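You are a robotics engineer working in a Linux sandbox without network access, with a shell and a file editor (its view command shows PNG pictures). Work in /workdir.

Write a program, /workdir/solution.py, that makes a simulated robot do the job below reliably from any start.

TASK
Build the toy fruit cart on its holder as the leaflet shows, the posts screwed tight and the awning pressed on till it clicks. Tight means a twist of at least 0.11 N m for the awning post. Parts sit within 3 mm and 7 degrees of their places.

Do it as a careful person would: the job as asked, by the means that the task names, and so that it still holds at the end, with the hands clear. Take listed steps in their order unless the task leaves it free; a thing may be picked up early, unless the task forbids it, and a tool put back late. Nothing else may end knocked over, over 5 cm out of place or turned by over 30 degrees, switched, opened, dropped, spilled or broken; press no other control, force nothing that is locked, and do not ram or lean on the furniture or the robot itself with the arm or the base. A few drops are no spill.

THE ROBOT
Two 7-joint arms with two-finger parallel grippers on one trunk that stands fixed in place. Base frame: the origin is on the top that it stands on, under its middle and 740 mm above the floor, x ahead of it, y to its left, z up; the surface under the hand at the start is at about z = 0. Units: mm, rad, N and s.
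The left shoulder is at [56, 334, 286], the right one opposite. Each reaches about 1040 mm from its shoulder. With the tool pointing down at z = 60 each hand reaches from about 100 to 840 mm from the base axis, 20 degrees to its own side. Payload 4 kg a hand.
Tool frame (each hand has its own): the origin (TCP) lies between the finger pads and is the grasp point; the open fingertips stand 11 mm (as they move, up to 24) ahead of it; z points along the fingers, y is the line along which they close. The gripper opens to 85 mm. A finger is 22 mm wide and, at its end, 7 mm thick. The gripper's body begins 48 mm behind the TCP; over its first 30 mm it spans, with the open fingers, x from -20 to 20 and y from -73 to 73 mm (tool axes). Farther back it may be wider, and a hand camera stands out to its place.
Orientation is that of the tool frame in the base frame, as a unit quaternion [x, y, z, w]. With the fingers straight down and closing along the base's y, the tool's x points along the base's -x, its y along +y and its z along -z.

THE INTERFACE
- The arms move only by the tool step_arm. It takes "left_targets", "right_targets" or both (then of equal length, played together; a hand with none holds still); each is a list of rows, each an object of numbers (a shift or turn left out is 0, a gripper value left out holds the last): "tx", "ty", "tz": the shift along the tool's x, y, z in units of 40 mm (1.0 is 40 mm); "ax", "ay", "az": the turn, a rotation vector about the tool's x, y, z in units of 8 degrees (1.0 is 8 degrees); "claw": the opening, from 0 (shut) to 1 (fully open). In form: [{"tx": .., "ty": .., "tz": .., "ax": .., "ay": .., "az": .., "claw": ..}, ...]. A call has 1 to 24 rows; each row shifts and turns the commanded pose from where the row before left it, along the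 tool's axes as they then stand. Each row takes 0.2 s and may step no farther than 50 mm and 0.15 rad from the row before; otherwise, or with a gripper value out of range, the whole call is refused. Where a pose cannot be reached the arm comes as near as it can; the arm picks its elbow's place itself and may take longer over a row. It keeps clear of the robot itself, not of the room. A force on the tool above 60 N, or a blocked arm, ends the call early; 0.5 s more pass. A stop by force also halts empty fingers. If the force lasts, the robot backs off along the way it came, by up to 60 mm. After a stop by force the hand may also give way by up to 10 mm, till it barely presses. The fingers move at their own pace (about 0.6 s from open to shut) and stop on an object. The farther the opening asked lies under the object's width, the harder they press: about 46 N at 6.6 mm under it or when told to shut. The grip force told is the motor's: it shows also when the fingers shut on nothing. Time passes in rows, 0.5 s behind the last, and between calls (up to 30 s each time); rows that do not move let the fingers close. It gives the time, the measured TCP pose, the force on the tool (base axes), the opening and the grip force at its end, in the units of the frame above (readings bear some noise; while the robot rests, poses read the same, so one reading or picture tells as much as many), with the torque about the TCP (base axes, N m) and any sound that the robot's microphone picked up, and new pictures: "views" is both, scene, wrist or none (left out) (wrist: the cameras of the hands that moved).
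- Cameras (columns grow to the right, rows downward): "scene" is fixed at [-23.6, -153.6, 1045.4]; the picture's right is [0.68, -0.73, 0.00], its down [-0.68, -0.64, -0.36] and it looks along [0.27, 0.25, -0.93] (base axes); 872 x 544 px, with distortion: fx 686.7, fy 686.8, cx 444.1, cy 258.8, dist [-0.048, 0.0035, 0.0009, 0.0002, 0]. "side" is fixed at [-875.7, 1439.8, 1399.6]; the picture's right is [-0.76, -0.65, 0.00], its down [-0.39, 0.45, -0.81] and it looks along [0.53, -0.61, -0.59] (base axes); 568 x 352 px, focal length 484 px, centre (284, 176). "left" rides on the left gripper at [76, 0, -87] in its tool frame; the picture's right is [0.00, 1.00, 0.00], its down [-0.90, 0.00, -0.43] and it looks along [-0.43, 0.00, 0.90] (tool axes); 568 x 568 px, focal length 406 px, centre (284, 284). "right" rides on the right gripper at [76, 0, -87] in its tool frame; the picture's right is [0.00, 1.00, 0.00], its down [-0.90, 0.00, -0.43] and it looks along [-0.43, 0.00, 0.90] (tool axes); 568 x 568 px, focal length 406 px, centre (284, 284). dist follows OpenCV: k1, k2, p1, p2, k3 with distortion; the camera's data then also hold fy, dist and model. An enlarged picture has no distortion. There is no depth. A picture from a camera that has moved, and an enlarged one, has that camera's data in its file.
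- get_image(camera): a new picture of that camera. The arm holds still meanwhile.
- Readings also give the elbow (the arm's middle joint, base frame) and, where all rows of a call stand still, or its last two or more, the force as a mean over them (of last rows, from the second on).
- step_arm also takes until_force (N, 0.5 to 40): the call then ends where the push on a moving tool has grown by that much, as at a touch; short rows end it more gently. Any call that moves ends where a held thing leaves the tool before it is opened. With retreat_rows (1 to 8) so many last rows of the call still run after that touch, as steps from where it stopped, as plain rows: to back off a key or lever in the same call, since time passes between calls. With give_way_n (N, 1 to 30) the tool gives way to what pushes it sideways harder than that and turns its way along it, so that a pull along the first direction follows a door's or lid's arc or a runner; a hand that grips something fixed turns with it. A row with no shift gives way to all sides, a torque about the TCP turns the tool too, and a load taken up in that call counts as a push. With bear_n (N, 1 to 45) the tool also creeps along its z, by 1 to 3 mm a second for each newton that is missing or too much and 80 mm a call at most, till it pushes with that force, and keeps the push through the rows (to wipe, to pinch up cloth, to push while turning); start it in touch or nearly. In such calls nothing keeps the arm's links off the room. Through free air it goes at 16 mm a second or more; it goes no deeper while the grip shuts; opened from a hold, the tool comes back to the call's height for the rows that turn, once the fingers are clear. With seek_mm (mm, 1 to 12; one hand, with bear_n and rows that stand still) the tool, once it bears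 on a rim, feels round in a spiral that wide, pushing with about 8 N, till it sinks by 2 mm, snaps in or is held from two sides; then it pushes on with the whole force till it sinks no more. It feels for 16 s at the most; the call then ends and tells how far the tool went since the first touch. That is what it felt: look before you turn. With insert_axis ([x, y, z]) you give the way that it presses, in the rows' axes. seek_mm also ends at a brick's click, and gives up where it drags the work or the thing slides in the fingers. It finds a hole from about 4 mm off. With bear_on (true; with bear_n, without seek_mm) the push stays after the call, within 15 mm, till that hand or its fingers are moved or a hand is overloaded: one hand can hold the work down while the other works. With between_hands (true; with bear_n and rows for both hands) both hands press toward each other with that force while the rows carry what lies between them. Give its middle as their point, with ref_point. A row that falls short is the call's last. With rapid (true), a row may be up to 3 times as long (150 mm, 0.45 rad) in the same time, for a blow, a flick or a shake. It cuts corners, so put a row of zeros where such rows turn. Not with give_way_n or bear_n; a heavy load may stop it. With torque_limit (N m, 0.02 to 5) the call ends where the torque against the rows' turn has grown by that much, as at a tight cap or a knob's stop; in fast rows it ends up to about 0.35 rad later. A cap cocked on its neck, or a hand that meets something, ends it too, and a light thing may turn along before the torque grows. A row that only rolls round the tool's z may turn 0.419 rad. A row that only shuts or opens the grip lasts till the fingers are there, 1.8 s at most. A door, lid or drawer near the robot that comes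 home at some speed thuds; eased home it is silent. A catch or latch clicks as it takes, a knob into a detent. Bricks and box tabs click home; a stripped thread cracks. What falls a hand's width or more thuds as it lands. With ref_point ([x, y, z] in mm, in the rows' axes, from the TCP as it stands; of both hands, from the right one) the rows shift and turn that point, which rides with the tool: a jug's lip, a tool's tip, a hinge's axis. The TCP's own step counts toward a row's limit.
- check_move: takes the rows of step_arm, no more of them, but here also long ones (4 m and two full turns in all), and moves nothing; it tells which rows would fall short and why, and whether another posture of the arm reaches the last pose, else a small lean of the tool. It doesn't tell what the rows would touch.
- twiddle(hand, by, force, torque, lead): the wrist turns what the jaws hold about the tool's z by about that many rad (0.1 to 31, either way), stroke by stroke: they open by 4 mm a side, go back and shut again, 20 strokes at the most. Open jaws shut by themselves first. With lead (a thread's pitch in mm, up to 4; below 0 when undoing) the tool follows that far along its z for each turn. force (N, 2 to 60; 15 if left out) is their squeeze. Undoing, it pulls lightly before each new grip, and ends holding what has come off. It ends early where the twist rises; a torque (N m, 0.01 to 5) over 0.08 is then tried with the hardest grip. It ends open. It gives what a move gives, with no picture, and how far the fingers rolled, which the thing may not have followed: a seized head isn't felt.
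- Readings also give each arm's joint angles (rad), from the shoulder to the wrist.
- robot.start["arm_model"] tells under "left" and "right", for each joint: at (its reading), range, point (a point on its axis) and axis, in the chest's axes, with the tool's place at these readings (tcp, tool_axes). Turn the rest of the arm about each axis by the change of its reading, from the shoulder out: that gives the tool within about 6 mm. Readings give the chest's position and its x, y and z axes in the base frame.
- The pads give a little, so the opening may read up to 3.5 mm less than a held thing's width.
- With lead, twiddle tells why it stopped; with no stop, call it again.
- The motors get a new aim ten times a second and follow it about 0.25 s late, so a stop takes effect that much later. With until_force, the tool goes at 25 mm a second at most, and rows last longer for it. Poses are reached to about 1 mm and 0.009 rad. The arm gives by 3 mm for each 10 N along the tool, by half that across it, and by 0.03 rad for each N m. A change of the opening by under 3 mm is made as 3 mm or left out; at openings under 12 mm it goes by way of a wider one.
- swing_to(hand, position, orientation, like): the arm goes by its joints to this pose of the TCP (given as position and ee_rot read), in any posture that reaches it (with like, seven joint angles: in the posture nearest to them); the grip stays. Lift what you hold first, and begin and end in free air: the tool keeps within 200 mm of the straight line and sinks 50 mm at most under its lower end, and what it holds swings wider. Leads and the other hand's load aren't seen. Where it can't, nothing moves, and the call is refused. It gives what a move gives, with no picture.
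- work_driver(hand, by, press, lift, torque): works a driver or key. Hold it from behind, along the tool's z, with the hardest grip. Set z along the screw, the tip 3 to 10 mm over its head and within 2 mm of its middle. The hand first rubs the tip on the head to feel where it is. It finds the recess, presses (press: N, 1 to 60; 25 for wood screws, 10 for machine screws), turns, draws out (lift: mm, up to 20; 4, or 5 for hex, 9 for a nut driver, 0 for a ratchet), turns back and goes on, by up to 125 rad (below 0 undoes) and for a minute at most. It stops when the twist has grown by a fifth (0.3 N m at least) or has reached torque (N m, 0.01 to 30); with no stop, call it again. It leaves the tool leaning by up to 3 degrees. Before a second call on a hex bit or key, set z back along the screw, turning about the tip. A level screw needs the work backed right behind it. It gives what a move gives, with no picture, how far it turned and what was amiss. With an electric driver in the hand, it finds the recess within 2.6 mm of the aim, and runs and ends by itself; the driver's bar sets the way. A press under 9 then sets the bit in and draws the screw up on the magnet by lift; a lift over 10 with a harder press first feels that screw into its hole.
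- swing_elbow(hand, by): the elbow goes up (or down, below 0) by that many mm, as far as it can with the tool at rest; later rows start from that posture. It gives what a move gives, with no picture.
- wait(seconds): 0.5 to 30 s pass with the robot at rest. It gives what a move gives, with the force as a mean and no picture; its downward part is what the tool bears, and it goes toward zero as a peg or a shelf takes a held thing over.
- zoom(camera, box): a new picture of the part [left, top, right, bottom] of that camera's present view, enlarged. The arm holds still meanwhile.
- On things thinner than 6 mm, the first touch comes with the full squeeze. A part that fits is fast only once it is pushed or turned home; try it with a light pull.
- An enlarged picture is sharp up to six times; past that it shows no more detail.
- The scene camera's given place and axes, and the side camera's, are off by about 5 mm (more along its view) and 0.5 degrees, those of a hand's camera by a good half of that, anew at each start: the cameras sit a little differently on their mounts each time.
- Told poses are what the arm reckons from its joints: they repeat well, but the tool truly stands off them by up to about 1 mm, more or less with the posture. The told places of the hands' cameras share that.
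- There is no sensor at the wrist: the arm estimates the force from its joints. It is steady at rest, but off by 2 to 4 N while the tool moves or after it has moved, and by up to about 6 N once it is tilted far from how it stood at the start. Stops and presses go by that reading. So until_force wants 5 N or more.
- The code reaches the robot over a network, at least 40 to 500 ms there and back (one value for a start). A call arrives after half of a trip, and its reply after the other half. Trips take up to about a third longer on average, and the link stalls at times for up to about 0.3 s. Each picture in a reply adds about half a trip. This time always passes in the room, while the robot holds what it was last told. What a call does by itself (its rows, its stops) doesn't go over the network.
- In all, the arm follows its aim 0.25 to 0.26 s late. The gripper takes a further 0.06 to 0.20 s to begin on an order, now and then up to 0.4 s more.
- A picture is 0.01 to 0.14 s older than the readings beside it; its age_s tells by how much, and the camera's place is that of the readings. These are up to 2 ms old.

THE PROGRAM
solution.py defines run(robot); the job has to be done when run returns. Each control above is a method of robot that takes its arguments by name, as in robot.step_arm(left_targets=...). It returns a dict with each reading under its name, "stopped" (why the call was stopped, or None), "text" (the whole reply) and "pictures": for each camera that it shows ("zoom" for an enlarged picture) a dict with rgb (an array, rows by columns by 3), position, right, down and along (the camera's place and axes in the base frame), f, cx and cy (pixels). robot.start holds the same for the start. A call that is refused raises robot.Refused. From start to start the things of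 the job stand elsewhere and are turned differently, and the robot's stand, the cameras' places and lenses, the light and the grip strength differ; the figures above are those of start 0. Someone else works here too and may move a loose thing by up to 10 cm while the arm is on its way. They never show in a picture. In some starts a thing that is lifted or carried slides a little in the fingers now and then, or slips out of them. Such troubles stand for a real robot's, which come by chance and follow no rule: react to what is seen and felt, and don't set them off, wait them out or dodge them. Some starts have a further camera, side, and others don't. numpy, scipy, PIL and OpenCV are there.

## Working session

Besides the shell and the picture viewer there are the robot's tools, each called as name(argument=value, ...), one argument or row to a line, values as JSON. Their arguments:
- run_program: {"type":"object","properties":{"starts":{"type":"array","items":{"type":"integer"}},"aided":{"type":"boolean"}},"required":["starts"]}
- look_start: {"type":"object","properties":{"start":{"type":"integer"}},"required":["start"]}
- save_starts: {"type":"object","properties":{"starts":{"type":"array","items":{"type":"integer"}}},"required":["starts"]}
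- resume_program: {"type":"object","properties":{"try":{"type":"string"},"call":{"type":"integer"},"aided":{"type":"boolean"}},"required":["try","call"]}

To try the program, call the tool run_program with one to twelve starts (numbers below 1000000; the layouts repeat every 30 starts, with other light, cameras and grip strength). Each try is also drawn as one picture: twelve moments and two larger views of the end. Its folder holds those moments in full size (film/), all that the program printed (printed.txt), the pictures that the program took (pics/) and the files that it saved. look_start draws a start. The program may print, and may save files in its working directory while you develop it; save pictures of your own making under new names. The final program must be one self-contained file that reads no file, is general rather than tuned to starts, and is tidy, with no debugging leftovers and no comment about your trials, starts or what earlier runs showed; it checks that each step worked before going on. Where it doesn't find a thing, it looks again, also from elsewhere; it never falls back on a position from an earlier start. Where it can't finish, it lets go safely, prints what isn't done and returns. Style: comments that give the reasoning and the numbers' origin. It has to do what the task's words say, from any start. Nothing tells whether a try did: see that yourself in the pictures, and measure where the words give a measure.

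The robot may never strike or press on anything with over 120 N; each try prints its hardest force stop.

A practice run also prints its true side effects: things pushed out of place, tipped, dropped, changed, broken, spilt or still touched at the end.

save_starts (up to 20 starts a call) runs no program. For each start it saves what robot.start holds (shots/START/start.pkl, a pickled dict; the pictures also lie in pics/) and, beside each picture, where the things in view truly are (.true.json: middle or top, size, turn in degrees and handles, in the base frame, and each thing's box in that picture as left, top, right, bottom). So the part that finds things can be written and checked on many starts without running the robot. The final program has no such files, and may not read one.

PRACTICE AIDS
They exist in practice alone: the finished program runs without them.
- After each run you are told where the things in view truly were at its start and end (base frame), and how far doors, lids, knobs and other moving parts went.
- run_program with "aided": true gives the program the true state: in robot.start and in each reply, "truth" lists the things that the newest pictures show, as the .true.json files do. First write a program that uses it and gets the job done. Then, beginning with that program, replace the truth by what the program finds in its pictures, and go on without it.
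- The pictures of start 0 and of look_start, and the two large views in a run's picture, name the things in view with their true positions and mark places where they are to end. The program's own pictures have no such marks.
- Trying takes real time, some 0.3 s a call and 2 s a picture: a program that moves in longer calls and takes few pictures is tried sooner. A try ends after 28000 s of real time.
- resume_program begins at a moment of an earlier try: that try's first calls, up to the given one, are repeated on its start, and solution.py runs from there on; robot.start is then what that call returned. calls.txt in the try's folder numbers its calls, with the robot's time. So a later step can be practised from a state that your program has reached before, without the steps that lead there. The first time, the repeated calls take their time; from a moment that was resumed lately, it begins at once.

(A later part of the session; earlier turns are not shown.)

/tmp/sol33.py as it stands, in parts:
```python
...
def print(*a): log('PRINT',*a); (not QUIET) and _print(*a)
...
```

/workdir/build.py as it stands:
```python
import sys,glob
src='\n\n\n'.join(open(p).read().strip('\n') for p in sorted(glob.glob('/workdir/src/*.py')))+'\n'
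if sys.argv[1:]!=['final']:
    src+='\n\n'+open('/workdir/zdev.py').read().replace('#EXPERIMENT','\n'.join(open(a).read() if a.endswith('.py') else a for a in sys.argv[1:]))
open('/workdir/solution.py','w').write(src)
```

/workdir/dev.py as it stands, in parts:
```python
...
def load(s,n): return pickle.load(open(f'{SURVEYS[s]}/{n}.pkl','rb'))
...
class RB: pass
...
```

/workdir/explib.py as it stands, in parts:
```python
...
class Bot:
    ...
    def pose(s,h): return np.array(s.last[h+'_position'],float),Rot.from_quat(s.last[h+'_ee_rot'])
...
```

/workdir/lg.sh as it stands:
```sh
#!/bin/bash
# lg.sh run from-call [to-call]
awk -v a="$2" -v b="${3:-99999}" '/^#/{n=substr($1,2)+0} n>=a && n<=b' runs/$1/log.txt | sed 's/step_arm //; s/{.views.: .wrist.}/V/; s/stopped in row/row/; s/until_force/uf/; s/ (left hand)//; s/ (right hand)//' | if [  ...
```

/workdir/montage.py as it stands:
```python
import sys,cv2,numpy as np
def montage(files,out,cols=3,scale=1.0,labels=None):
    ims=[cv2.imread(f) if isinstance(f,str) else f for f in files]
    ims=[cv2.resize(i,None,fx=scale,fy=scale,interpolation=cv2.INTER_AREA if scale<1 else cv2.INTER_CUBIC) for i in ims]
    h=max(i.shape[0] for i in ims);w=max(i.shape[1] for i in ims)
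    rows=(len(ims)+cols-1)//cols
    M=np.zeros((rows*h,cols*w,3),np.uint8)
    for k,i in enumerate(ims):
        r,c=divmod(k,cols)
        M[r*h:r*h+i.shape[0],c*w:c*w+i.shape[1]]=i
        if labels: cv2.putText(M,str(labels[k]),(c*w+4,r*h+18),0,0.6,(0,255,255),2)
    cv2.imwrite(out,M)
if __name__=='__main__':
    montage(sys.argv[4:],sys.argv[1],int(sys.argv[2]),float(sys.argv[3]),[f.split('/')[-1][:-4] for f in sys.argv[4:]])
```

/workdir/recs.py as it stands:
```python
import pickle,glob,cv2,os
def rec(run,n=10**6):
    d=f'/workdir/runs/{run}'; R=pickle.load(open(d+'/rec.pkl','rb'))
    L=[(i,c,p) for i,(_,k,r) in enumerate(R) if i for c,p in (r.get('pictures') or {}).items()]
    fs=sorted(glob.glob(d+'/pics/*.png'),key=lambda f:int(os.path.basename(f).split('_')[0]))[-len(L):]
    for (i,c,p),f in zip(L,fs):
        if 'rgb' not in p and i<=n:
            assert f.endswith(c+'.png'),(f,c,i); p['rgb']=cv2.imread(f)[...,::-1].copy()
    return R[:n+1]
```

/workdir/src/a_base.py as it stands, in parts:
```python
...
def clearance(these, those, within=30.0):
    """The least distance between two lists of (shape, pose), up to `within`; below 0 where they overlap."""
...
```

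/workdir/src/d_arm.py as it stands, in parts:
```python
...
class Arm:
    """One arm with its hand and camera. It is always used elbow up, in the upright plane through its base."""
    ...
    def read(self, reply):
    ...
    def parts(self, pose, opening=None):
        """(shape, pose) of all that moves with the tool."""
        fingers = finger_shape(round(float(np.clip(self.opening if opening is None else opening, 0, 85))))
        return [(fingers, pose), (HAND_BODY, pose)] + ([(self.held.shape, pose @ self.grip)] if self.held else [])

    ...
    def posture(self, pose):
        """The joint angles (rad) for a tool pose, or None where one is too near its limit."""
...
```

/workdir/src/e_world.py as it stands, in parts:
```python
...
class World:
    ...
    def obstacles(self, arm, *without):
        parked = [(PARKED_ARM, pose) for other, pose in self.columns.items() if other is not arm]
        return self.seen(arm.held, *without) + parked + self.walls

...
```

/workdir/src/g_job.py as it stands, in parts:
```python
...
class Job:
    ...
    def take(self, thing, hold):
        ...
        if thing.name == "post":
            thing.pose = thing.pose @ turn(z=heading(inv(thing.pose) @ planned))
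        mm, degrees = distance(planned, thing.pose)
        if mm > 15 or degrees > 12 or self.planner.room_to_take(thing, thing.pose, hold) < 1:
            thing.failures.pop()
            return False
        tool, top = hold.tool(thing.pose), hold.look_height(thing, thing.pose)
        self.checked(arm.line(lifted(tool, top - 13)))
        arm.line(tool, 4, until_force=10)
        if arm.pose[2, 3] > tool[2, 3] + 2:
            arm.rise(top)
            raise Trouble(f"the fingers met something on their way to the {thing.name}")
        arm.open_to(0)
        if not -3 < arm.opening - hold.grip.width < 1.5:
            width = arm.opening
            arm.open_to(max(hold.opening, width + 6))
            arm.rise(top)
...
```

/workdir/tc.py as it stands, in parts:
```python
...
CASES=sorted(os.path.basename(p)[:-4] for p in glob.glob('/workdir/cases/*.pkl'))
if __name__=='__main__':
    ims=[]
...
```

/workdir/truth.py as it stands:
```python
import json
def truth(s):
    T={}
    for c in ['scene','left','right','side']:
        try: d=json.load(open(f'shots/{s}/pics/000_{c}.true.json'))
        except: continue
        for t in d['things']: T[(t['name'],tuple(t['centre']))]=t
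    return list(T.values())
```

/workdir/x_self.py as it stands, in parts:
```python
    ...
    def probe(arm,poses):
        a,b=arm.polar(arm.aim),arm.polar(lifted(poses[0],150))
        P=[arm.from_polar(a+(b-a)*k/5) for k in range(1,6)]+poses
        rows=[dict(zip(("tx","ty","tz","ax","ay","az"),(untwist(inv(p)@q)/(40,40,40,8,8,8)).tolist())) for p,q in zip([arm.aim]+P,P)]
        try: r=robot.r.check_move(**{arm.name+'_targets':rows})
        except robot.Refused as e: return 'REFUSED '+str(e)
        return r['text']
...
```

```bash
cd /workdir && python3 build.py && cat > q7.py <<'E'
from dev import *
O=pickle.load(open('runs/039_start223/probe.pkl','rb'))
rb=RB(); rb.start=pickle.load(open('runs/039_start223/rec.pkl','rb'))[0][2]
arms=[Arm(rb,h) for h in('left','right')]; arm=arms[1]; W=World(arms)
def joints(pose):
    q=arm.posture(pose); w=pose[:3,3]-arm.hand*pose[:3,2]; return q,w
def cases():
  for who,bearing,z,lean,roll,poses,txt in O:
    m=re.search(r'short: row ([\d, ]+)\(row (\d+): ([^;]*)',txt); bad={int(x) for x in m[1].replace(',',' ').split()} if m else set()
    k=25
    while k-1 in bad: k-=1
    if k<=7: continue
    yield who,bearing,z,lean,roll,poses[k-7],(poses[k-6] if k<25 else None),(m[3][-14:] if m and int(m[2])==k else '?')
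if __name__=='__main__':
  for who,bearing,z,lean,roll,ok,no,why in cases():
    if no is None: continue
    c={'other':arms[0].shoulder,'own':arm.shoulder,'mast':np.zeros(3)}[who]
    q,w=joints(no)
    if q is None and who=='own': continue
    g=clearance(arm.parts(no,72),W.obstacles(arm),60)
    print(who,bearing,z,lean,roll,'r',round(norm(no[:2,3]-c[:2])),'wrist r',round(norm(w[:2]-c[:2])),'z',round(w[2]),'gap',round(g),'' if q is not None else 'NOREACH',why)
E
python3 q7.py | awk '$0!~/NOREACH/' | head -130 | paste - - | column -t -s$'\t' | cut -c1-170
```

```text
bash: column: command not found
```

```bash
cd /workdir && python3 q7.py | awk '$0!~/NOREACH/' | sed 's/wrist r/wr/; s/e robot.s body/body/; s/ the other arm/arm/' | head -130 | paste - - | cut -c1-170
```

```text
other -100 15 0 90 r 110 wr 110 z 325 gap -10  ?	other -100 15 0 180 r 140 wr 140 z 325 gap -9  body
other -100 15 0 270 r 110 wr 110 z 325 gap -10  ?	other -100 15 20 90 r 100 wr 206 z 306 gap -5  ?
other -100 15 20 180 r 100 wr 206 z 306 gap -14  ?	other -100 15 20 270 r 100 wr 206 z 306 gap -5  ?
other -100 100 0 90 r 110 wr 110 z 410 gap -10  body	other -100 100 0 180 r 150 wr 150 z 410 gap -11  arm
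other -100 100 0 270 r 110 wr 110 z 410 gap -10  body	other -100 100 20 90 r 100 wr 206 z 391 gap -5  ?
other -100 100 20 180 r 110 wr 216 z 391 gap -16  ?	other -100 100 20 270 r 100 wr 206 z 391 gap -5  ?
other -45 15 0 90 r 100 wr 100 z 325 gap -11  arm	other -45 15 0 180 r 120 wr 120 z 325 gap 0  body
other -45 15 0 270 r 140 wr 140 z 325 gap -9  body	other -45 15 20 90 r 70 wr 176 z 306 gap -3  body
other -45 15 20 180 r 100 wr 206 z 306 gap -6  body	other -45 15 20 270 r 100 wr 206 z 306 gap -14  body
other -45 15 40 180 r 90 wr 289 z 252 gap -3  body	other -45 100 0 90 r 100 wr 100 z 410 gap -18  body
other -45 100 0 180 r 120 wr 120 z 410 gap 0  body	other -45 100 0 270 r 140 wr 140 z 410 gap -20  body
other -45 100 20 90 r 70 wr 176 z 391 gap -10  body	other -45 100 20 180 r 100 wr 206 z 391 gap -6  body
other -45 100 20 270 r 100 wr 206 z 391 gap -26  arm	other -45 100 40 180 r 90 wr 289 z 337 gap -3  body
other 0 15 0 90 r 100 wr 100 z 325 gap -11  body	other 0 15 0 180 r 120 wr 120 z 325 gap 0  body
other 0 15 0 270 r 150 wr 150 z 325 gap 1  body	other 0 15 20 90 r 70 wr 176 z 306 gap -3  ?
other 0 15 20 180 r 100 wr 206 z 306 gap -6  ?	other 0 15 20 270 r 110 wr 216 z 306 gap -4  ?
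other 0 15 40 180 r 90 wr 289 z 252 gap -3  ?	other 0 100 0 90 r 100 wr 100 z 410 gap -18  ?
other 0 100 0 180 r 120 wr 120 z 410 gap 0  ?	other 0 100 0 270 r 150 wr 150 z 410 gap -11  ?
other 0 100 20 90 r 70 wr 176 z 391 gap -10  ?	other 0 100 20 180 r 100 wr 206 z 391 gap -6  ?
other 0 100 20 270 r 100 wr 206 z 391 gap -26  ?	other 0 100 40 180 r 90 wr 289 z 337 gap -3  ?
own -30 15 40 90 r 90 wr 289 z 252 gap -3  body	own -30 15 40 270 r 90 wr 289 z 252 gap -3  body
own -30 100 40 90 r 90 wr 289 z 337 gap -3  body	own -30 100 40 270 r 90 wr 289 z 337 gap -3  body
own 40 15 40 90 r 90 wr 289 z 252 gap -2  body	own 40 15 40 270 r 90 wr 289 z 252 gap -2  body
own 40 100 40 90 r 90 wr 289 z 337 gap -2  body	own 40 100 40 270 r 90 wr 289 z 337 gap -2  body
mast -70 100 0 90 r 80 wr 80 z 410 gap -9  ?	mast -70 100 0 270 r 80 wr 80 z 410 gap -9  ?
mast -30 15 40 180 r 90 wr 289 z 252 gap -10  body	mast -30 100 0 180 r 70 wr 70 z 410 gap -18  body
mast -30 100 0 270 r 90 wr 90 z 410 gap -15  body	mast -30 100 20 180 r 70 wr 176 z 391 gap -15  body
mast 20 15 0 90 r 70 wr 70 z 325 gap -13  body	mast 20 15 0 180 r 110 wr 110 z 325 gap -19  body
mast 20 15 0 270 r 110 wr 110 z 325 gap -14  body	mast 20 15 20 90 r 90 wr 196 z 306 gap -18  body
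mast 20 15 20 270 r 90 wr 196 z 306 gap -18  body	mast 20 15 40 90 r 90 wr 289 z 252 gap -10  body
mast 20 15 40 270 r 90 wr 289 z 252 gap -10  body	mast 20 100 0 180 r 70 wr 70 z 410 gap -18  body
mast 20 100 0 270 r 80 wr 80 z 410 gap -18  body	mast 20 100 20 90 r 70 wr 176 z 391 gap -15  body
mast 20 100 20 270 r 70 wr 176 z 391 gap -15  body	
```

```bash
cd /workdir && cat > q8.py <<'E'
from q7 import *
for run in sorted(glob.glob('runs/0[23]*/rec.pkl')):
    R=pickle.load(open(run,'rb'))
    if R[0][2]['clock']>0 or 'arm_model' not in R[0][2]: continue
    rb.start=R[0][2]; arms=[Arm(rb,h) for h in('left','right')]; W=World(arms); k=0
    for i,(n,a,r) in enumerate(R):
        for arm in arms:
            if n=='step_arm' and arm.name+'_targets' in a:
                arm.read(r); bad='out of reach' in r['text']
                gs=[clearance(arm.parts(arm.pose),[o],60) for o in W.obstacles(arm)]
                if bad or min(gs)<14:
                    k+=1
                    if k<7 : print(run[5:-8],i,arm.name,arm.pose[:3,3].round(),np.round(gs),re.findall(r'\(row \d+: ([^;]*)',r['text']) if bad else '')
E
python3 q8.py | cut -c1-150 | head -60
```

```text
020_start9 49 right [126. -61.  78.] [12. 60. 60. 60.] 
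026_start0 77 right [ 84. 160.  98.] [60.  8. 60. 60.] 
026_start5 41 left [144.  31.  64.] [13. 60. 60. 60.] 
026_start5 42 left [144.  31.  59.] [10. 60. 60. 60.] 
026_start5 43 left [144.  31.  59.] [10. 60. 60. 60.] 
026_start5 44 left [144.  31.  67.] [14. 60. 60. 60.] 
026_start5 67 right [144.  31.  59.] [10. 60. 60. 60.] 
026_start5 68 right [144.  31.  59.] [10. 60. 60. 60.] 
026_start6 52 right [109. 169.  99.] [60.  4. 60. 60.] 
026_start6 53 right [112. 168.  86.] [60.  6. 60. 60.] 
026_start6 54 right [112. 169.  59.] [60.  6. 60. 60.] 
026_start6 55 right [112. 169.  59.] [60.  7. 60. 59.] 
026_start6 56 right [112. 169.  77.] [60.  5. 60. 59.] 
026_start6 81 left [103. -34.  60.] [ 4. 60. 60. 60.] 
027_start0 69 right [ 84. 160.  98.] [60.  7. 60. 60.] 
027_start0 75 right [ 67. 154.  99.] [60. 10. 60. 60.] 
027_start1 88 left [132.  32.  62.] [ 9. 60. 60. 60.] 
027_start1 89 left [131.  32.  51.] [ 6. 60. 60. 60.] 
027_start1 90 left [131.  32.  30.] [ 7. 60. 60. 60.] 
027_start1 91 left [131.  32.  30.] [ 7. 60. 60. 60.] 
027_start1 92 left [131.  31.  48.] [ 6. 60. 60. 60.] 
027_start3 84 left [220. -52.  72.] [10. 60. 60. 60.] 
027_start3 85 left [220. -54.  57.] [10. 60. 60. 60.] 
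027_start3 86 left [220. -54.  52.] [10. 60. 60. 60.] 
027_start3 87 left [220. -54.  52.] [10. 60. 60. 60.] 
027_start3 88 left [220. -54.  61.] [13. 60. 60. 60.] 
027_start8 96 left [129. -49.  63.] [11. 60. 60. 60.] 
027_start8 97 left [130. -46.  51.] [ 9. 60. 60. 60.] 
027_start8 98 left [130. -46.  30.] [ 9. 60. 60. 60.] 
027_start8 99 left [131. -46.  31.] [11. 60. 60. 60.] 
027_start8 100 left [130. -46.  49.] [ 8. 60. 60. 60.] 
032_start2 73 right [180. 209.  85.] [60. 12. 60. 60.] 
032_start2 74 right [179. 210.  74.] [60. 11. 60. 60.] 
032_start7 374 right [140. -28.  35.] [12. 60. 60. 60.] 
032_start7 375 right [140. -28.  35.] [12. 60. 60. 60.] 
033_start14 359 right [168.  42.  46.] [ 8. 34. 60. 60.] 
033_start14 360 right [167.  41.  34.] [ 8. 32. 60. 60.] 
033_start14 361 right [167.  41.  22.] [ 8. 32. 60. 60.] 
033_start14 362 right [167.  41.  23.] [ 8. 32. 60. 60.] 
033_start14 363 right [167.  41.  40.] [ 7. 32. 60. 60.] 
033_start14 386 left [249. -61.  43.] [12. 60. 60. 60.] 
033_start15 449 right [ -54. -108.  364.] [13. 60. 60. 60.] 
033_start15 454 right [ -46. -128.  401.] [11. 60. 60. 60.] 
033_start15 494 right [ -42. -101.  380.] [ 7. 60. 60. 60.] 
033_start15 533 right [ -55. -108.  365.] [12. 60. 60. 60.] 
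033_start15 572 right [ -54. -108.  365.] [12. 60. 60. 60.] 
033_start19 100 right [109.  41.  28.] [ 7. 60. 60. 60.] 
033_start19 101 right [109.  41.  28.] [ 7. 60. 60. 60.] 
033_start19 217 left [116. -12.  35.] [14. 60. 60. 60.] 
033_start19 218 left [116. -12.  35.] [14. 60. 60. 60.] 
033_start19 220 left [122.  -2.  53.] [ 9. 60. 60. 60.] 
033_start19 221 left [122.  -2.  40.] [ 8. 60. 60. 60.] 
033_start21 100 right [184. 322. 258.] [60.  8. 60. 10.] 
033_start21 101 right [184. 321.  96.] [60. 13. 60. 50.] 
033_start21 124 right [96. 59. 27.] [ 7. 60. 60. 60.] 
033_start21 125 right [96. 59. 28.] [ 8. 60. 60. 60.] 
033_start22 185 left [295. -98. 142.] [60 60 60 60] ['joint 6, 7 at its end (1 is at the shoulder)']
033_start22 186 left [295. -97. 142.] [60 60 60 60] ['joint 6, 7 at its end (1 is at the shoulder)']
033_start22 188 left [ 293. -100.  141.] [60 60 60 60] ['joint 6, 7 at its end (1 is at the shoulder)']
033_start22 226 left [141. -28.  76.] [12. 60. 60. 60.] 
```

```bash
cd /workdir && sed -i 's/if bad or min(gs)<14:/if bad:/' q8.py && python3 q8.py | cut -c1-150 | head -30; W=200 M=1 ./lg.sh 033_start22 181 190 | grep "^#"
```

```text
033_start19 396 right [ 220. -137.  330.] [60 60 60 60] ["the arm would meet the robot's body"]
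033_start19 399 right [241. -76. 230.] [60 60 60 60] ["the arm would meet the robot's body"]
033_start19 401 right [240. -73. 230.] [60 60 60 60] ["the arm would meet the robot's body"]
033_start22 185 left [295. -98. 142.] [60 60 60 60] ['joint 6, 7 at its end (1 is at the shoulder)']
033_start22 186 left [295. -97. 142.] [60 60 60 60] ['joint 6, 7 at its end (1 is at the shoulder)']
033_start22 188 left [ 293. -100.  141.] [60 60 60 60] ['joint 6, 7 at its end (1 is at the shoulder)']
038_start223 58 right [186. 306.  90.] [60.  8. 60. 20.] ["the arm would meet the robot's body"]
038_start223 59 right [184. 296.  87.] [60.  7. 60. 20.] ["the arm would meet the robot's body"]
038_start223 60 right [183. 299.  88.] [60.  7. 60. 19.] ["the arm would meet the robot's body"]
038_start223 61 right [183. 299.  86.] [60.  6. 60. 19.] ["the arm would meet the robot's body"]
038_start223 62 right [183. 299.  78.] [60.  6. 60. 19.] ["the arm would meet the robot's body"]
038_start223 64 right [185. 311.  87.] [60.  7. 60. 20.] ["the arm would meet the robot's body"]
038_start237 51 right [174. 399.  79.] [60.  7. 60. 26.] ["the arm would meet the robot's body"]
038_start237 52 right [174. 398.  74.] [60.  7. 60. 27.] ["the arm would meet the robot's body"]
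038_start237 53 right [174. 398.  80.] [60.  7. 60. 26.] ["the arm would meet the robot's body"]
038_start237 54 right [174. 398.  79.] [60.  7. 60. 27.] ["the arm would meet the robot's body"]
038_start237 239 left [244.  50. 142.] [60 60 60 60] ['joint 6, 7 at its end (1 is at the shoulder)']
038_start237 240 left [243.  50. 142.] [60 60 60 60] ['joint 6, 7 at its end (1 is at the shoulder)']
#181 get_image left n0 {'camera': 'left'}
#182 left n1  t=554 [295.9 -99.8 143.4 y89.8 t0.6] w23.7 F[-1.1 -1.1 -1. ] M[ 0.04 -0.12 -0.01]  
#183 left n1  t=555 [296.2 -98.9 143.2 y89.8 t0.5] w23.7 F[-2.7 -0.4 -0.5] M[-0.17 -0.28  0.  ]  
#184 twiddle left n0 {'by': 9, 'force': 15, 'lead': 1.25, 'torque': 0.2} t=590 [294.6 -99.2 142.2 y-66.1 t0.3] w24.4 F[-1.9  1.4 -1.1] M[-0.18 -0.43 -0.17]  fingers rolled: 9.006 | strokes: 4
#185 left n24  t=592 [295.2 -98.1 142.2 y-115.7 t0.3] w24.4 F[-1.3  0.8 -0.1] M[ 0.03 -0.06  0.02]  left hand out of reach, approached as far as the arm can: row 8 (row 8: joint 6, 7 at its end (1 is 
#186 left n4  t=593 [295.0 -96.9 142.2 y-116.1 t0.4] w24.4 F[-2.3  1.3  1.5] M[-0.05 -0.17  0.02]  left hand out of reach, approached as far as the arm can: row 1 (row 1: joint 6, 7 at its end (1 is a
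#187 twiddle left n0 {'by': 9, 'force': 15, 'lead': 1.25, 'torque': 0.2} t=637 [293.3 -99.9 141.4 y-91.9 t0.8] w24.4 F[-0.9  1.  -0.2] M[-0.06 -0.15 -0.06]  fingers rolled: 9.006 | strokes: 4
#188 left n24  t=639 [292.8 -100.0 141.4 y-116.2 t0.7] w24.4 F[-1.5 -1.  -0.7] M[ 0.12 -0.12  0.02]  left hand out of reach, approached as far as the arm can: row 4 (row 4: joint 6, 7 at its end (1 is
#189 twiddle left n0 {'by': 9, 'force': 15, 'lead': 1.25, 'torque': 0.2} t=688 [294.1 -98.7 143.6 y65.0 t1.2] w24.4 F[-1.8  1.5 -1.4] M[-0.24 -0.24 -0.13] the twist at the wrist rose to the torque ask
#190 left n4  t=690 [296.3 -99.9 144.0 y89.8 t0.2] w24.4 F[-2.8  0.1 -0.6] M[-0.18 -0.27 -0.04]  
```

```bash
cd /workdir && python3 - <<'E'
import pickle,re
R=pickle.load(open('runs/033_start19/rec.pkl','rb'))
for i in range(392,403):
    n,a,r=R[i]
    if 'right_position' in r: print(i,n,r['right_position'],r['right_joint angles'],r['right_elbow'],re.findall(r'out of reach.*',r['text']))
E
W=210 ./lg.sh 038_start220 126 134 | grep -v swung; W=210 ./lg.sh 038_start54 205 220 | grep -v swung
```

```text
392 step_arm [303.9, -275.7, 230.4] [-1.161, -0.075, -1.272, 2.145, -0.079, 1.016, 2.066] [36.0, -300.0, 705.0] []
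393 step_arm [298.5, -255.3, 230.6] [-1.058, -0.073, -1.257, 2.147, -0.079, 1.014, 2.241] [32.9, -303.0, 705.0] []
394 step_arm [241.2, -156.5, 329.4] [-1.271, -0.827, -0.867, 1.89, -0.614, 1.812, 0.251] [-40.1, -33.1, 567.2] []
395 step_arm [228.8, -144.7, 329.9] [-1.312, -0.927, -0.792, 1.89, -0.651, 1.918, -0.058] [-33.6, -4.0, 535.1] []
396 step_arm [220.2, -137.1, 330.0] [-1.339, -0.983, -0.747, 1.888, -0.663, 1.988, 0.19] [-28.0, 12.2, 515.1] ["out of reach, approached as far as the arm can: row 2 (row 2: the arm would meet the robot's body; short by 3.0 mm and 0.052 rad)"]
397 step_arm [248.2, -129.4, 329.9] [-1.21, -0.768, -0.977, 1.838, -0.628, 1.758, 0.41] [-51.8, -56.0, 585.0] []
398 step_arm [238.6, -103.8, 230.2] [-1.417, -1.211, -0.878, 2.054, -0.88, 1.941, -0.59] [-8.0, 60.1, 429.0] []
399 step_arm [240.6, -76.5, 229.7] [-1.44, -1.286, -0.852, 1.998, -0.946, 2.046, 0.075] [-1.0, 70.9, 399.0] ["out of reach, approached as far as the arm can: row 7 (row 7: the arm would meet the robot's body; short by 5.0 mm and 0.122 rad)"]
400 step_arm [238.2, -102.9, 230.2] [-1.421, -1.21, -0.876, 2.058, -0.885, 1.946, -0.585] [-6.0, 60.2, 430.1] []
401 step_arm [240.0, -73.3, 230.4] [-1.436, -1.283, -0.857, 1.991, -0.951, 2.049, 0.11] [-1.2, 70.0, 400.9] ["out of reach, approached as far as the arm can: row 7 (row 7: the arm would meet the robot's body; short by 5.0 mm and 0.122 rad)"]
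#126 right n24  t=336 [326.2 50.0 130.2 y-161.3 t25.0] w72.5 F[-0.9 -0.5  0.9]   cpu2
#127 right n19 V t=340 [398.6 19.5 49.6 y102.0 t40.1] w72.5 F[-0.2  0.5  2.4]  
   sight deck [395.0 41.8 0.9 y101.4 t0.3] d[ 0.46  0.83  0.93  0.18 -0.21 -0.28] share 0.76 score 235.48 fit60
#128 right n1  t=341 [398.8 19.4 36.9 y101.4 t40.1] w72.5 F[ 1.5 -0.2  1.8]  
#129 right n4 {'uf': 10} t=343 [399.7 19.5 22.5 y101.4 t40.1] w72.5 F[0.  1.4 3.2]  
#130 right n1  t=344 [400.4 19.6 23.3 y102.0 t39.9] w57.7 F[-0.4  1.6  3.9]  
#131 right n5  t=346 [399.6 19.2 41.1 y101.7 t39.9] w57.7 F[ 0.7 -0.6 -0.1]  
== aim deck right lean-40 pitch0 flip0 ((-10, 0, 2.1), 1.9, 0, 58) o72
!! TROUBLE there is no clear way for the hand
PRINT Trouble: there is no clear way for the hand
== set_down 
#132 right n24  t=354 [371.3 -59.7 161.9 y-133.6 t23.6] w57.7 F[ 0.9  0.2 -0.6]   cpu3
#133 right n14 V t=357 [389.2 -67.7 42.3 y-89.6 t39.8] w57.7 F[ 0.5  0.  -0.1]  
   see_load deck [388.3 -91.1 19.9 y-90.1 t0.2] d[-0.58 -0.78  0.44 -0.14  0.18  0.07] share 1.00 score 224.27 fit61
#134 right n12 {'uf': 6} t=361 [390.4 -66.1 23.3 y-89.9 t40.0] w57.7 F[ 0.1 -0.5  1.1] row 12: TOUCH 
#205 right n5  t=818 [587.3 -356.6 53.3 y141.9 t0.3] w44.0 F[-0.1 -1.7  1.3]  
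== aim orange right lean0 pitch0 flip0 ((0, 0, 12.5), 0, 0, 44) o58
#206 right n24  t=824 [401.0 31.0 104.5 y-89.5 t0.7] w44.0 F[-0.1 -0.7  0.6]  
#207 right n1 V t=826 [401.0 30.9 104.4 y-89.5 t0.7] w44.0 F[-0.1 -0.7  0.6]  
   see_load orange [399.5 32.6 69.1 y-90.0 t0.4] d[ 2.08 -1.15  0.59 -0.25 -0.05  0.2 ] share 0.56 score 74.64 fit106
   see_cart guide [343.9 29.2 16.5 y-89.8 t0.3] d[-0.81 -0.32  0.51 -0.13 -0.28 -0.16] share 0.78 score 102.22 fit108
#208 right n5  t=828 [344.7 29.1 107.1 y-89.6 t0.6] w44.0 F[-0.4 -0.1 -1.4]  
#209 right n4 V t=830 [345.3 29.8 93.1 y-89.6 t0.7] w44.0 F[ 0.1 -1.2 -1.2]  
   see_load orange [344.8 29.2 53.9 y-89.8 t0.8] d[-0.18  0.34 -0.05 -0.35 -0.2  -0.05] share 0.79 score 125.33 fit109
#210 right n2  t=831 [344.6 29.7 89.2 y-89.6 t0.6] w44.0 F[ 0.2 -1.2 -1.7]  
== insert orange  
#211 right n6 {'uf': 6} t=834 [344.5 29.8 85.6 y-89.7 t0.7] w40.3 F[ 0.6 -2.1 -0.4] row 6: TOUCH 
!! TROUBLE the fingers slid to a narrower part of the orange
PRINT Trouble: the fingers slid to a narrower part of the orange
== set_down 
#212 right n12 V t=837 [241.1 29.9 59.3 y-89.7 t0.7] w36.0 F[-1.7 -0.6 -1. ]  
!! TROUBLE the fingers slid to a narrower part of the orange
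PRINT Trouble: the fingers slid to a narrower part of the orange
== set_down 
#213 right n2 V t=839 [241.2 30.0 59.4 y-89.7 t0.3] w36.0 F[-0.2 -1.2 -1.7]  
   see_load orange [239.7 31.5 19.6 y-89.6 t0.3] d[ 1.95 -0.26  0.61  0.02  0.12 -0.28] share 0.68 score 71.71 fit111
#214 right n10 {'uf': 6} t=842 [241.3 31.0 44.4 y-89.7 t0.4] w36.0 F[-1.2 -0.6  0. ] row 10: TOUCH 
#215 right n1  t=844 [241.3 30.9 44.3 y-89.7 t0.4] w45.6 F[-1.1 -0.8 -0.7]  
#216 right n2  t=845 [241.3 30.7 52.4 y-89.7 t0.4] w46.1 F[-1.3 -1.9 -0.4]  
#217 right n3 V t=847 [241.2 30.4 80.8 y-89.7 t0.4] w45.6 F[-0.6 -0.7 -1.8]  
   sight orange [240.3 30.7 0.5 y-89.8 t0.2] d[ 0.18 -0.21  0.51 -0.16  0.02 -0.03] share 0.98 score 202.54 fit113
   sight orange [240.4 31.1 0.9 y1.9 t1.1] d[-0.08  0.1   0.43  0.93 -0.85  1.66] share 0.55 score 76.58 fit114
== inspect
#218 right n21 V t=852 [446.0 30.3 228.7 y-179.5 t0.3] w85.1 F[ 0.9  0.9 -1. ]  
#219 right n24  t=858 [240.3 29.2 227.4 y0.1 t0.5] w85.1 F[ 1.1 -1.3  0.7]  
#220 right n4 V t=860 [239.9 29.7 226.1 y-0.1 t0.4] w85.1 F[ 0.6 -1.5  0.2]  
   see_cart guide [344.8 29.2 16.7 y-89.7 t0.2] d[ 0.82  0.12  0.74 -0.1  -0.12  0.1 ] share 0.81 score 306.51 fit115
   sits_right purple [345.2 72.7 43.2 y-89.9 t0.5] d[ 0.67 -0.48  0.5  -0.35  0.01 -0.18] share 0.72 score 277.23 fit116
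== fit 8
== take orange[240.3 30.7 0.5 y-89.8 t0.2] right lean0 pitch0 flip0 ((0, 0, 12.5), 0, 0, 44) o58Traceback (most recent call last):
  File "<stdin>", line 4, in <module>
IndexError: list index out of range
```

```bash
cd /workdir && W=150 ./lg.sh 038_start211 240 246 | grep -v swung;  W=150 ./lg.sh 038_start237 154 178 | grep -v "swung\|anyhow\|find_near\|flat"; W=150 ./lg.sh 038_start220 236 242 | grep -v swung | head
```

```text
#240 right n24  t=830 [504.4 -317.9 82.9 y165.9 t0.5] w33.7 F[0.4 0.5 0. ]  
#241 right n2 V t=830 [504.4 -317.7 83.4 y165.9 t0.3] w34.0 F[ 0.4  0.5 -0.4]  
   sight awning [506.0 -316.4 0.8 y165.9 t0.1] d[-0.27 -0.74  0.79 -0.12  0.01  0.01] share 0.99 score 536.55 fit146
#242 right n1  t=832 [506.5 -316.4 70.9 y165.9 t0.3] w34.0 F[-0.3  0.2  0.7]  
#243 right n6 {'uf': 10} t=834 [506.5 -316.5 47.1 y165.9 t0.3] w33.7 F[1.4 1.5 0.1]  
#244 right n1  t=835 [506.5 -316.4 47.5 y165.9 t0.3] w19.6 F[1.3 1.7 0.2]  
#245 right n5  t=836 [506.4 -316.5 65.7 y165.9 t0.3] w0.0 F[ 0.6  0.8 -1.1] row 5: the held thing left the tool 
!! TROUBLE the awning slipped out of the fingers
PRINT Trouble: the awning slipped out of the fingers
== find_again awning[506.0 -316.6 19.0 y165.9 t0.2]
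== find_near awning[506.0 -316.6 19.0 y165.9 t0.2] 
#246 right n23 V t=842 [481.4 -362.1 230.3 y55.8 t0.1] w85.1 F[1.6 1.5 0. ]  
#154 right n6 V t=452 [183.7 129.8 135.3 y0.6 t0.5] w85.3 F[2.7 2.2 1.2]  
   see_cart guide [245.2 130.6 16.4 y-89.2 t0.1] d[-0.2  -0.01  0.36 -0.05 -0.04 -0.03] share 0.62 score 247.60 fit77
   sits_right chassis [245.3 130.6 16.4 y-89.2 t0.0] d[ 0.01 -0.02  0.02  0.02 -0.   -0.01] share 0.62 score 247.45 fit78
   sits_right wheels [244.4 180.3 30.3 y-89.0 t0.3] d[-0.12 -0.25 -0.01 -0.22  0.08  0.2 ] share 0.72 score 310.12 fit79
   sits_right wheels [246.1 80.6 30.4 y90.8 t0.1] d[ 0.22  0.04  0.   -0.02  0.17 -0.02] share 0.71 score 324.04 fit80
   sits_right handle [243.8 210.3 21.9 y-89.1 t3.0] d[-0.44  0.06 -0.64 -2.98 -0.04  0.09] share 0.67 score 182.88 fit81
== fit 4
== take deck[371.3 90.2 -0.0 y90.0 t0.0] right lean0 pitch0 flip0 ((0, 0, 2.1), 1.9, 0, 58) o66
#155 right n24  t=459 [294.8 115.6 141.7 y-160.2 t0.3] w66.4 F[1.9 1.4 2.1]  
#156 right n21 V t=464 [370.7 90.6 53.8 y89.8 t0.2] w66.4 F[3.1 0.3 1.1]  
   sight deck [374.2 89.5 0.7 y89.9 t0.2] d[ 2.93 -0.64  0.68  0.   -0.15 -0.07] share 0.98 score 313.96 fit82
#157 right n1  t=465 [374.3 89.4 41.0 y89.8 t0.2] w66.4 F[2.5 1.6 0.5]  
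#158 right n6 {'uf': 10} t=466 [374.2 90.0 19.9 y89.8 t0.2] w66.4 F[1.3 3.5 0.9]  
#159 right n1  t=468 [374.1 89.8 19.8 y89.8 t0.2] w57.7 F[1.4 3.  1.6]  
#160 right n5  t=470 [374.0 90.2 37.8 y89.8 t0.5] w6.4 F[2.  2.2 1.9] row 5: the held thing left the tool 
!! TROUBLE the deck slipped out of the fingers
PRINT Trouble: the deck slipped out of the fingers
== find_again deck[374.1 90.0 18.7 y89.9 t0.4]
#161 right n12 V t=473 [395.0 42.7 230.1 y108.0 t0.2] w85.3 F[ 0.9 -0.1  1.5]  
#162 right n19 V t=478 [405.4 131.6 229.5 y-127.1 t0.4] w85.3 F[2.3 1.9 0.9]  
#163 right n19 V t=482 [322.2 95.4 230.1 y-1.4 t0.3] w85.3 F[1.8 2.7 1.1]  
== inspect
#164 right n24  t=492 [307.6 131.4 230.6 y-179.3 t0.2] w85.3 F[0.7 0.7 0.1]   cpu4
#165 right n6 V t=493 [307.1 131.4 136.5 y-179.2 t0.3] w85.3 F[ 0.3 -0.5  1.2]  
#166 right n24  t=499 [193.6 130.9 141.7 y-14.4 t0.3] w85.3 F[0.4 0.5 1.3]  
#167 right n6 V t=501 [183.9 129.3 136.6 y0.6 t0.3] w85.3 F[ 0.2  0.5 -0.1]  
   see_cart guide [245.3 130.4 16.2 y-89.2 t0.1] d[-0.04 -0.12  0.22 -0.02 -0.13  0.01] share 0.58 score 245.41 fit91
   sits_right chassis [245.3 130.4 16.2 y-89.2 t0.2] d[ 0.   -0.    0.01  0.01 -0.03 -0.  ] share 0.58 score 244.87 fit92
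   sits_right wheels [244.4 180.2 30.2 y-89.0 t0.3] d[-0.1  -0.22 -0.01 -0.23  0.16  0.17] share 0.71 score 308.24 fit93
   sits_right wheels [246.1 80.5 30.3 y90.7 t0.1] d[ 0.24  0.04  0.06  0.01  0.19 -0.09] share 0.73 score 319.53 fit94
   sits_right handle [243.8 210.3 21.7 y-89.1 t3.1] d[-0.4   0.23 -0.73 -3.07 -0.02  0.08] share 0.70 score 200.77 fit95
== fit 4
== take deck[375.1 90.2 0.4 y90.0 t0.3] right lean0 pitch0 flip0 ((0, 0, 2.1), 1.9, 0, 58) o66
#168 right n24  t=508 [297.9 117.0 141.8 y-160.0 t0.0] w66.4 F[ 2.  -1.4  2.5]  
#169 right n21 V t=513 [375.1 91.6 54.1 y90.2 t0.4] w66.4 F[ 1.3 -0.4  1.8]  
   sight deck [375.2 90.0 0.6 y89.9 t0.1] d[ 0.14 -0.18  0.57  0.01 -0.1  -0.05] share 0.98 score 329.29 fit96
#170 right n1  t=514 [375.7 91.0 41.6 y90.2 t0.4] w66.4 F[ 0.8 -1.6  2.4]  
#171 right n6 {'uf': 10} t=516 [375.8 89.1 19.9 y89.7 t0.3] w66.4 F[ 1.3 -2.   1.8]  
#172 right n1  t=518 [375.9 89.5 20.4 y89.8 t0.3] w57.7 F[ 1.4 -2.   1.6]  
#173 right n5  t=519 [375.6 89.5 38.9 y89.8 t0.3] w57.7 F[0.5 0.3 1.5]  
== aim deck right lean0 pitch0 flip0 ((0, 0, 2.1), 1.9, 0, 58) o66
#174 right n24  t=525 [327.4 124.0 111.8 y-125.5 t0.4] w51.6 F[1.  0.5 0.7]  
#175 right n9 V t=527 [315.1 131.6 96.8 y-89.0 t0.5] w51.6 F[1.9 0.8 0.3]  
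!! TROUBLE the fingers slid to a narrower part of the deck
PRINT Trouble: the fingers slid to a narrower part of the deck
== set_down 
#176 right n11 V t=531 [359.8 30.5 39.8 y-89.0 t0.5] w51.6 F[ 0.1 -1.4  1. ]  
   see_load deck [359.7 29.9 19.6 y-88.2 t1.2] d[-0.14 -0.1   0.37 -0.52  1.37 -0.72] share 0.30 score 98.38 fit97
#177 right n9 {'uf': 6} t=534 [361.0 28.8 26.3 y-89.1 t0.3] w51.6 F[ 0.  -1.5  0.4] row 9: TOUCH 
#178 right n1  t=535 [361.0 28.7 26.3 y-89.1 t0.3] w61.5 F[-0.1 -1.5  0.2]  
#236 left n18 V t=815 [496.8 -79.4 77.2 y17.2 t0.4] w58.1 F[0.4 0.6 0. ]  
   sight green [495.4 -84.1 0.7 y17.6 t0.1] d[-1.46 -4.28  0.73  0.13  0.04  0.51] share 0.97 score 187.75 fit136
   sight green [494.1 -84.3 1.6 y106.2 t2.7] d[-0.65 -0.01  0.83 -0.65  2.59 -1.38] share 0.53 score 61.69 fit137
#237 left n1  t=816 [495.8 -84.7 65.6 y17.7 t0.3] w58.1 F[-1.   0.4 -0.2]  
#238 left n8 {'uf': 10} t=818 [495.3 -84.2 34.7 y17.7 t0.4] w58.1 F[-0.2  0.   0.5]  
#239 left n1  t=819 [495.5 -84.3 35.2 y17.7 t0.4] w44.1 F[0.1 0.1 0.5]  
#240 left n5  t=821 [496.4 -84.3 53.2 y17.7 t0.3] w44.1 F[-1.3 -0.2 -0.4]  
== aim green left lean0 pitch0 flip0 ((0, 0, 12.5), 0, 0, 44) o58
#241 left n19 V t=822 [495.7 -83.7 149.3 y17.7 t0.3] w17.6 F[0.5 1.3 0. ] row 4: the held thing left the tool 
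!! TROUBLE the green slipped out of the fingers
```

```bash
cd /workdir && grep -n "^== \(take\|aim\|set_down\|move\) *\(purple\|green\|orange\)" runs/038_start237/log.txt | cut -c1-150; awk '/== take purple/{f=1} f' runs/038_start237/log.txt | awk '/== aim purple/{c++} c>=1' | grep -v "swung" | sed 's/step_arm //; s/{.views.: .wrist.}/V/; s/stopped in row/row/; s/until_force/uf/; s/ (left hand)//; s/ (right hand)//; s/ M\[[^]]*\]//' | cut -c1-140 | head -75
```

```text
487:== take purple[175.8 -316.4 0.0 y90.4 t0.0] left lean0 pitch0 flip0 ((0, 0, 12.5), 2.5, 90, 40) o54
506:== take purple[180.3 -270.4 0.8 y45.6 t0.3] left lean-8 pitch0 flip180 ((0, 0, 12.5), 0, 0, 44) o58
514:== aim purple left lean-8 pitch0 flip180 ((0, 0, 12.5), 0, 0, 44) o58
545:== aim purple left lean-8 pitch0 flip180 ((0, 0, 12.5), 0, 0, 44) o58
575:== aim purple left lean-8 pitch0 flip180 ((0, 0, 12.5), 0, 0, 44) o58
596:== take orange[357.1 -301.7 0.0 y11.4 t0.0] right lean0 pitch0 flip180 ((0, 0, 12.5), 0, 0, 44) o58
607:== aim orange right lean0 pitch0 flip180 ((0, 0, 12.5), 0, 0, 44) o58
627:== take green[50.0 -200.0 0.0 y166.2 t0.0] left lean0 pitch0 flip180 ((0, 0, 12.5), 0, 0, 44) o58
639:== aim green left lean0 pitch0 flip180 ((0, 0, 12.5), 0, 0, 44) o58
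== aim purple left lean-8 pitch0 flip180 ((0, 0, 12.5), 0, 0, 44) o58
#265 left n24  t=974 [212.9 59.0 374.3 y126.0 t4.4] w44.1 F[ 0.1 -2.9  0.1]  
#266 left n16 V t=978 [189.5 170.9 103.9 y90.6 t8.2] w44.1 F[-0.8 -1.4 -1.6]  
   see_load purple [189.9 175.1 68.5 y-89.3 t0.3] d[-1.02 -0.47 -0.3   0.17 -0.04 -0.16] share 0.81 score 118.75 fit170
   see_cart guide [245.3 130.2 16.6 y-89.1 t0.3] d[ 0.05 -0.7   0.6  -0.01 -0.26  0.43] share 0.90 score 114.79 fit172
#267 left n5  t=980 [244.0 170.4 103.1 y90.6 t8.2] w44.1 F[-1.3  0.2 -0.8]  
#268 left n4 V t=981 [243.9 170.3 89.8 y90.6 t7.8] w44.1 F[-0.2 -1.2  0.5]  
   see_load purple [244.0 174.4 54.5 y-89.1 t0.3] d[-0.19  0.38 -0.11 -0.17 -0.02 -0.29] share 0.63 score 85.43 fit173
#269 left n2  t=983 [244.5 169.6 86.1 y90.6 t7.9] w44.1 F[ 0.7 -0.5  0.5]  
== insert purple  
#270 left n6 {'uf': 6} t=984 [244.3 169.4 82.8 y90.5 t7.8] w44.1 F[0.3 0.4 1.6] row 4: TOUCH 
#271 left n4 {'uf': 6} t=985 [244.2 169.3 83.1 y90.6 t8.0] w44.1 F[0.9 0.2 1.5] row 3: TOUCH 
#272 left n2  t=986 [244.1 169.6 85.4 y90.6 t8.0] w44.1 F[ 0.3 -1.5 -1.1]  
#273 left n1  t=987 [244.9 170.1 86.4 y90.6 t7.8] w44.1 F[-0.6 -0.9 -1.6]  
#274 left n6 {'uf': 6} t=989 [244.9 169.7 82.7 y90.4 t7.8] w44.1 F[ 0.1 -0.7  0.2] row 4: TOUCH 
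#275 left n4 {'uf': 6} t=990 [244.9 170.0 82.7 y90.5 t8.3] w44.1 F[ 0.1 -0.9  1.1] row 3: TOUCH 
#276 left n2  t=991 [245.2 169.7 86.6 y90.5 t8.2] w44.1 F[ 0.4 -0.7 -1.6]  
#277 left n1  t=992 [243.6 170.2 85.4 y90.6 t7.8] w44.1 F[-0.8 -0.9 -2.4]  
#278 left n6 {'uf': 6} t=993 [244.2 169.9 82.7 y90.6 t7.8] w44.1 F[-1.1 -1.3 -1.3] row 4: TOUCH 
#279 left n4 {'uf': 6} t=994 [244.3 169.8 82.7 y90.6 t7.8] w44.1 F[-1.3 -1.6 -1. ] row 3: TOUCH 
#280 left n2  t=995 [244.0 170.3 86.4 y90.6 t8.0] w44.1 F[-0.3 -1.1 -1. ]  
#281 left n1  t=996 [244.0 169.3 85.9 y90.6 t8.2] w44.1 F[ 0.5 -0.8 -1.4]  
#282 left n6 {'uf': 6} t=998 [244.2 169.4 82.9 y90.5 t8.1] w44.1 F[0.3 0.2 0.5] row 4: TOUCH 
#283 left n4 {'uf': 6} t=999 [244.3 169.3 82.9 y90.5 t8.1] w44.1 F[ 0.4 -0.4 -0.4] row 3: TOUCH 
#284 left n2  t=1000 [244.2 169.3 85.9 y90.5 t8.1] w44.1 F[ 0.1 -0.8 -1.2]  
#285 left n1  t=1001 [244.7 170.9 85.9 y90.6 t7.7] w44.1 F[-0.3  0.2 -1.2]  
#286 left n6 {'uf': 6} t=1002 [245.1 170.1 82.7 y90.6 t7.7] w44.1 F[ 0.7 -0.4 -0.1] row 4: TOUCH 
#287 left n4 {'uf': 6} t=1004 [245.1 170.2 82.7 y90.6 t7.8] w44.1 F[ 0.7  0.4 -0.6] row 3: TOUCH 
#288 left n3  t=1005 [244.7 170.8 90.7 y90.6 t7.7] w44.1 F[-0.6  0.4 -1.7]  
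== aim purple left lean-8 pitch0 flip180 ((0, 0, 12.5), 0, 0, 44) o58
#289 left n13 V t=1008 [298.1 171.0 103.1 y90.5 t8.2] w44.1 F[-0.4 -0.9  0. ]  
   see_load purple [298.4 175.0 67.7 y-89.4 t0.3] d[ 0.33 -0.14  0.05 -0.01  0.25  0.22] share 0.70 score 105.42 fit175
   see_cart guide [244.6 130.8 16.6 y-89.2 t0.2] d[-0.8   0.63  0.61 -0.02 -0.24 -0.12] share 0.55 score 123.59 fit177
#290 left n5  t=1010 [243.8 171.3 103.4 y90.5 t8.2] w44.1 F[ 0.2 -0.1 -1.7]  
#291 left n4 V t=1012 [244.6 171.0 89.7 y90.4 t8.2] w44.1 F[ 0.2 -0.9  1.5]  
   see_load purple [244.7 175.1 54.5 y-89.4 t0.4] d[-0.13  0.2  -0.15  0.05 -0.1  -0.04] share 0.66 score 84.51 fit178
#292 left n2  t=1013 [244.0 170.7 86.2 y91.0 t8.2] w44.1 F[-0.7 -0.5 -0.3]  
== insert purple  
#293 left n1  t=1014 [244.5 169.9 85.9 y90.5 t8.2] w44.1 F[ 0.3 -0.8 -0.9]  
#294 left n6 {'uf': 6} t=1015 [244.6 169.6 82.7 y90.5 t8.2] w44.1 F[-0.5 -1.8  1.4] row 4: TOUCH 
#295 left n4 {'uf': 6} t=1016 [245.3 169.9 83.0 y90.5 t8.2] w44.1 F[-0.6 -1.9  1. ] row 3: TOUCH 
#296 left n2  t=1018 [245.2 169.8 85.6 y90.5 t8.2] w44.1 F[-1.2 -0.8 -1.3]  
#297 left n2  t=1018 [243.2 171.3 85.4 y90.9 t8.0] w44.1 F[-1.  -0.4 -2. ]  
#298 left n6 {'uf': 6} t=1020 [243.0 171.3 82.7 y90.9 t8.0] w44.1 F[-0.6 -1.7  1. ] row 4: TOUCH 
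#299 left n4 {'uf': 6} t=1021 [243.0 171.0 82.7 y90.5 t8.3] w44.1 F[-0.2 -0.5  0.5] row 3: TOUCH 
#300 left n2  t=1022 [242.7 171.3 85.4 y90.5 t8.2] w44.1 F[-0.2 -0.8 -0.6]  
#301 left n2  t=1023 [244.4 171.1 86.5 y90.5 t8.2] w44.1 F[ 0.1 -0.7 -0.6]  
#302 left n6 {'uf': 6} t=1025 [245.3 171.2 82.6 y90.6 t7.9] w44.1 F[-0.7  1.2  1.1] row 4: TOUCH 
#303 left n4 {'uf': 6} t=1026 [245.6 171.5 82.6 y90.7 t7.9] w44.1 F[-0.9  0.3  0. ] row 3: TOUCH 
#304 left n2  t=1027 [245.6 171.3 85.3 y90.6 t7.9] w44.1 F[-0.1 -1.2 -2.2]  
#305 left n2  t=1028 [242.7 169.8 86.2 y90.5 t8.1] w44.1 F[ 0.2 -1.2 -0.7]  
#306 left n6 {'uf': 6} t=1029 [242.5 170.5 82.6 y90.6 t8.1] w44.1 F[-0.6 -0.9  0.4] row 4: TOUCH 
#307 left n4 {'uf': 6} t=1031 [242.3 170.2 82.7 y90.6 t8.3] w44.1 F[-1.   0.  -0.1] row 3: TOUCH 
#308 left n2  t=1032 [242.3 170.6 85.6 y90.6 t8.3] w44.1 F[-1.1 -1.1 -1. ]  
#309 left n6 {'uf': 6} t=1033 [242.3 170.3 82.7 y90.6 t8.3] w44.1 F[ 0.  -1.   1.2] row 4: TOUCH 
#310 left n4 {'uf': 6} t=1034 [242.6 170.2 82.9 y90.6 t7.9] w44.1 F[ 0.7 -0.4  1.5] row 2: TOUCH 
#311 left n3  t=1035 [242.9 170.1 90.8 y90.6 t7.9] w44.1 F[-0.6 -1.6 -2. ]  
== aim purple left lean-8 pitch0 flip180 ((0, 0, 12.5), 0, 0, 44) o58
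#312 left n13 V t=1039 [189.6 170.6 103.0 y90.7 t8.4] w44.1 F[-0.1 -0.3 -0.1]  
   see_load purple [189.7 172.7 66.9 y-88.7 t0.4] d[ 2.14 -0.12  0.6   0.22  0.28 -0.43] share 0.50 score 47.08 fit180
   see_cart guide [244.9 130.4 16.6 y-89.4 t0.2] d[ 0.16 -0.36  0.62 -0.   -0.22 -0.15] share 0.90 score 111.81 fit182
#313 left n5  t=1041 [244.1 169.7 106.4 y90.7 t12.2] w44.1 F[-2.  -0.9 -0.5]  
#314 left n4 V t=1042 [243.6 168.4 94.8 y90.7 t12.2] w44.1 F[ 0.2  0.  -1.4]  
   see_load purple [244.1 174.0 55.5 y-89.1 t0.3] d[-0.39 -0.28 -0.04 -0.03 -0.05 -0.22] share 0.64 score 84.43 fit183
#315 left n2  t=1044 [243.8 168.3 89.7 y90.2 t12.3] w44.1 F[-0.3  1.4  0. ]  
== insert purple  
#316 left n1  t=1044 [243.9 168.3 90.0 y90.2 t12.3] w44.1 F[-0.4  1.4 -0.1]  
#317 left n6 {'uf': 6} t=1046 [243.6 169.0 81.9 y90.2 t12.3] w44.1 F[ 0.6 -0.8  0.5] row 6: TOUCH 
#318 get_image left n0 {'camera': 'left'}
   see_load purple [244.0 174.5 42.5 y-89.5 t0.2] d[ 0.12  0.04  0.09 -0.12  0.08 -0.04] share 0.66 score 72.60 fit185
#319 left n1  t=1048 [243.7 169.0 81.9 y90.2 t12.3] w48.7 F[ 0.8 -0.6  0. ]  
#320 left n2  t=1049 [244.0 168.6 89.9 y90.2 t12.1] w48.7 F[ 1.4  1.2 -1.9]  
#321 left n4 V t=1050 [244.2 169.0 122.3 y90.2 t12.3] w48.7 F[ 0.3 -0.4 -2.3]  
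   sits_right purple [244.0 174.8 42.0 y-89.8 t0.4] d[-0.35  0.35 -0.64  0.14 -0.12 -0.43] share 0.85 score 151.04 fit187
== fit 8
```

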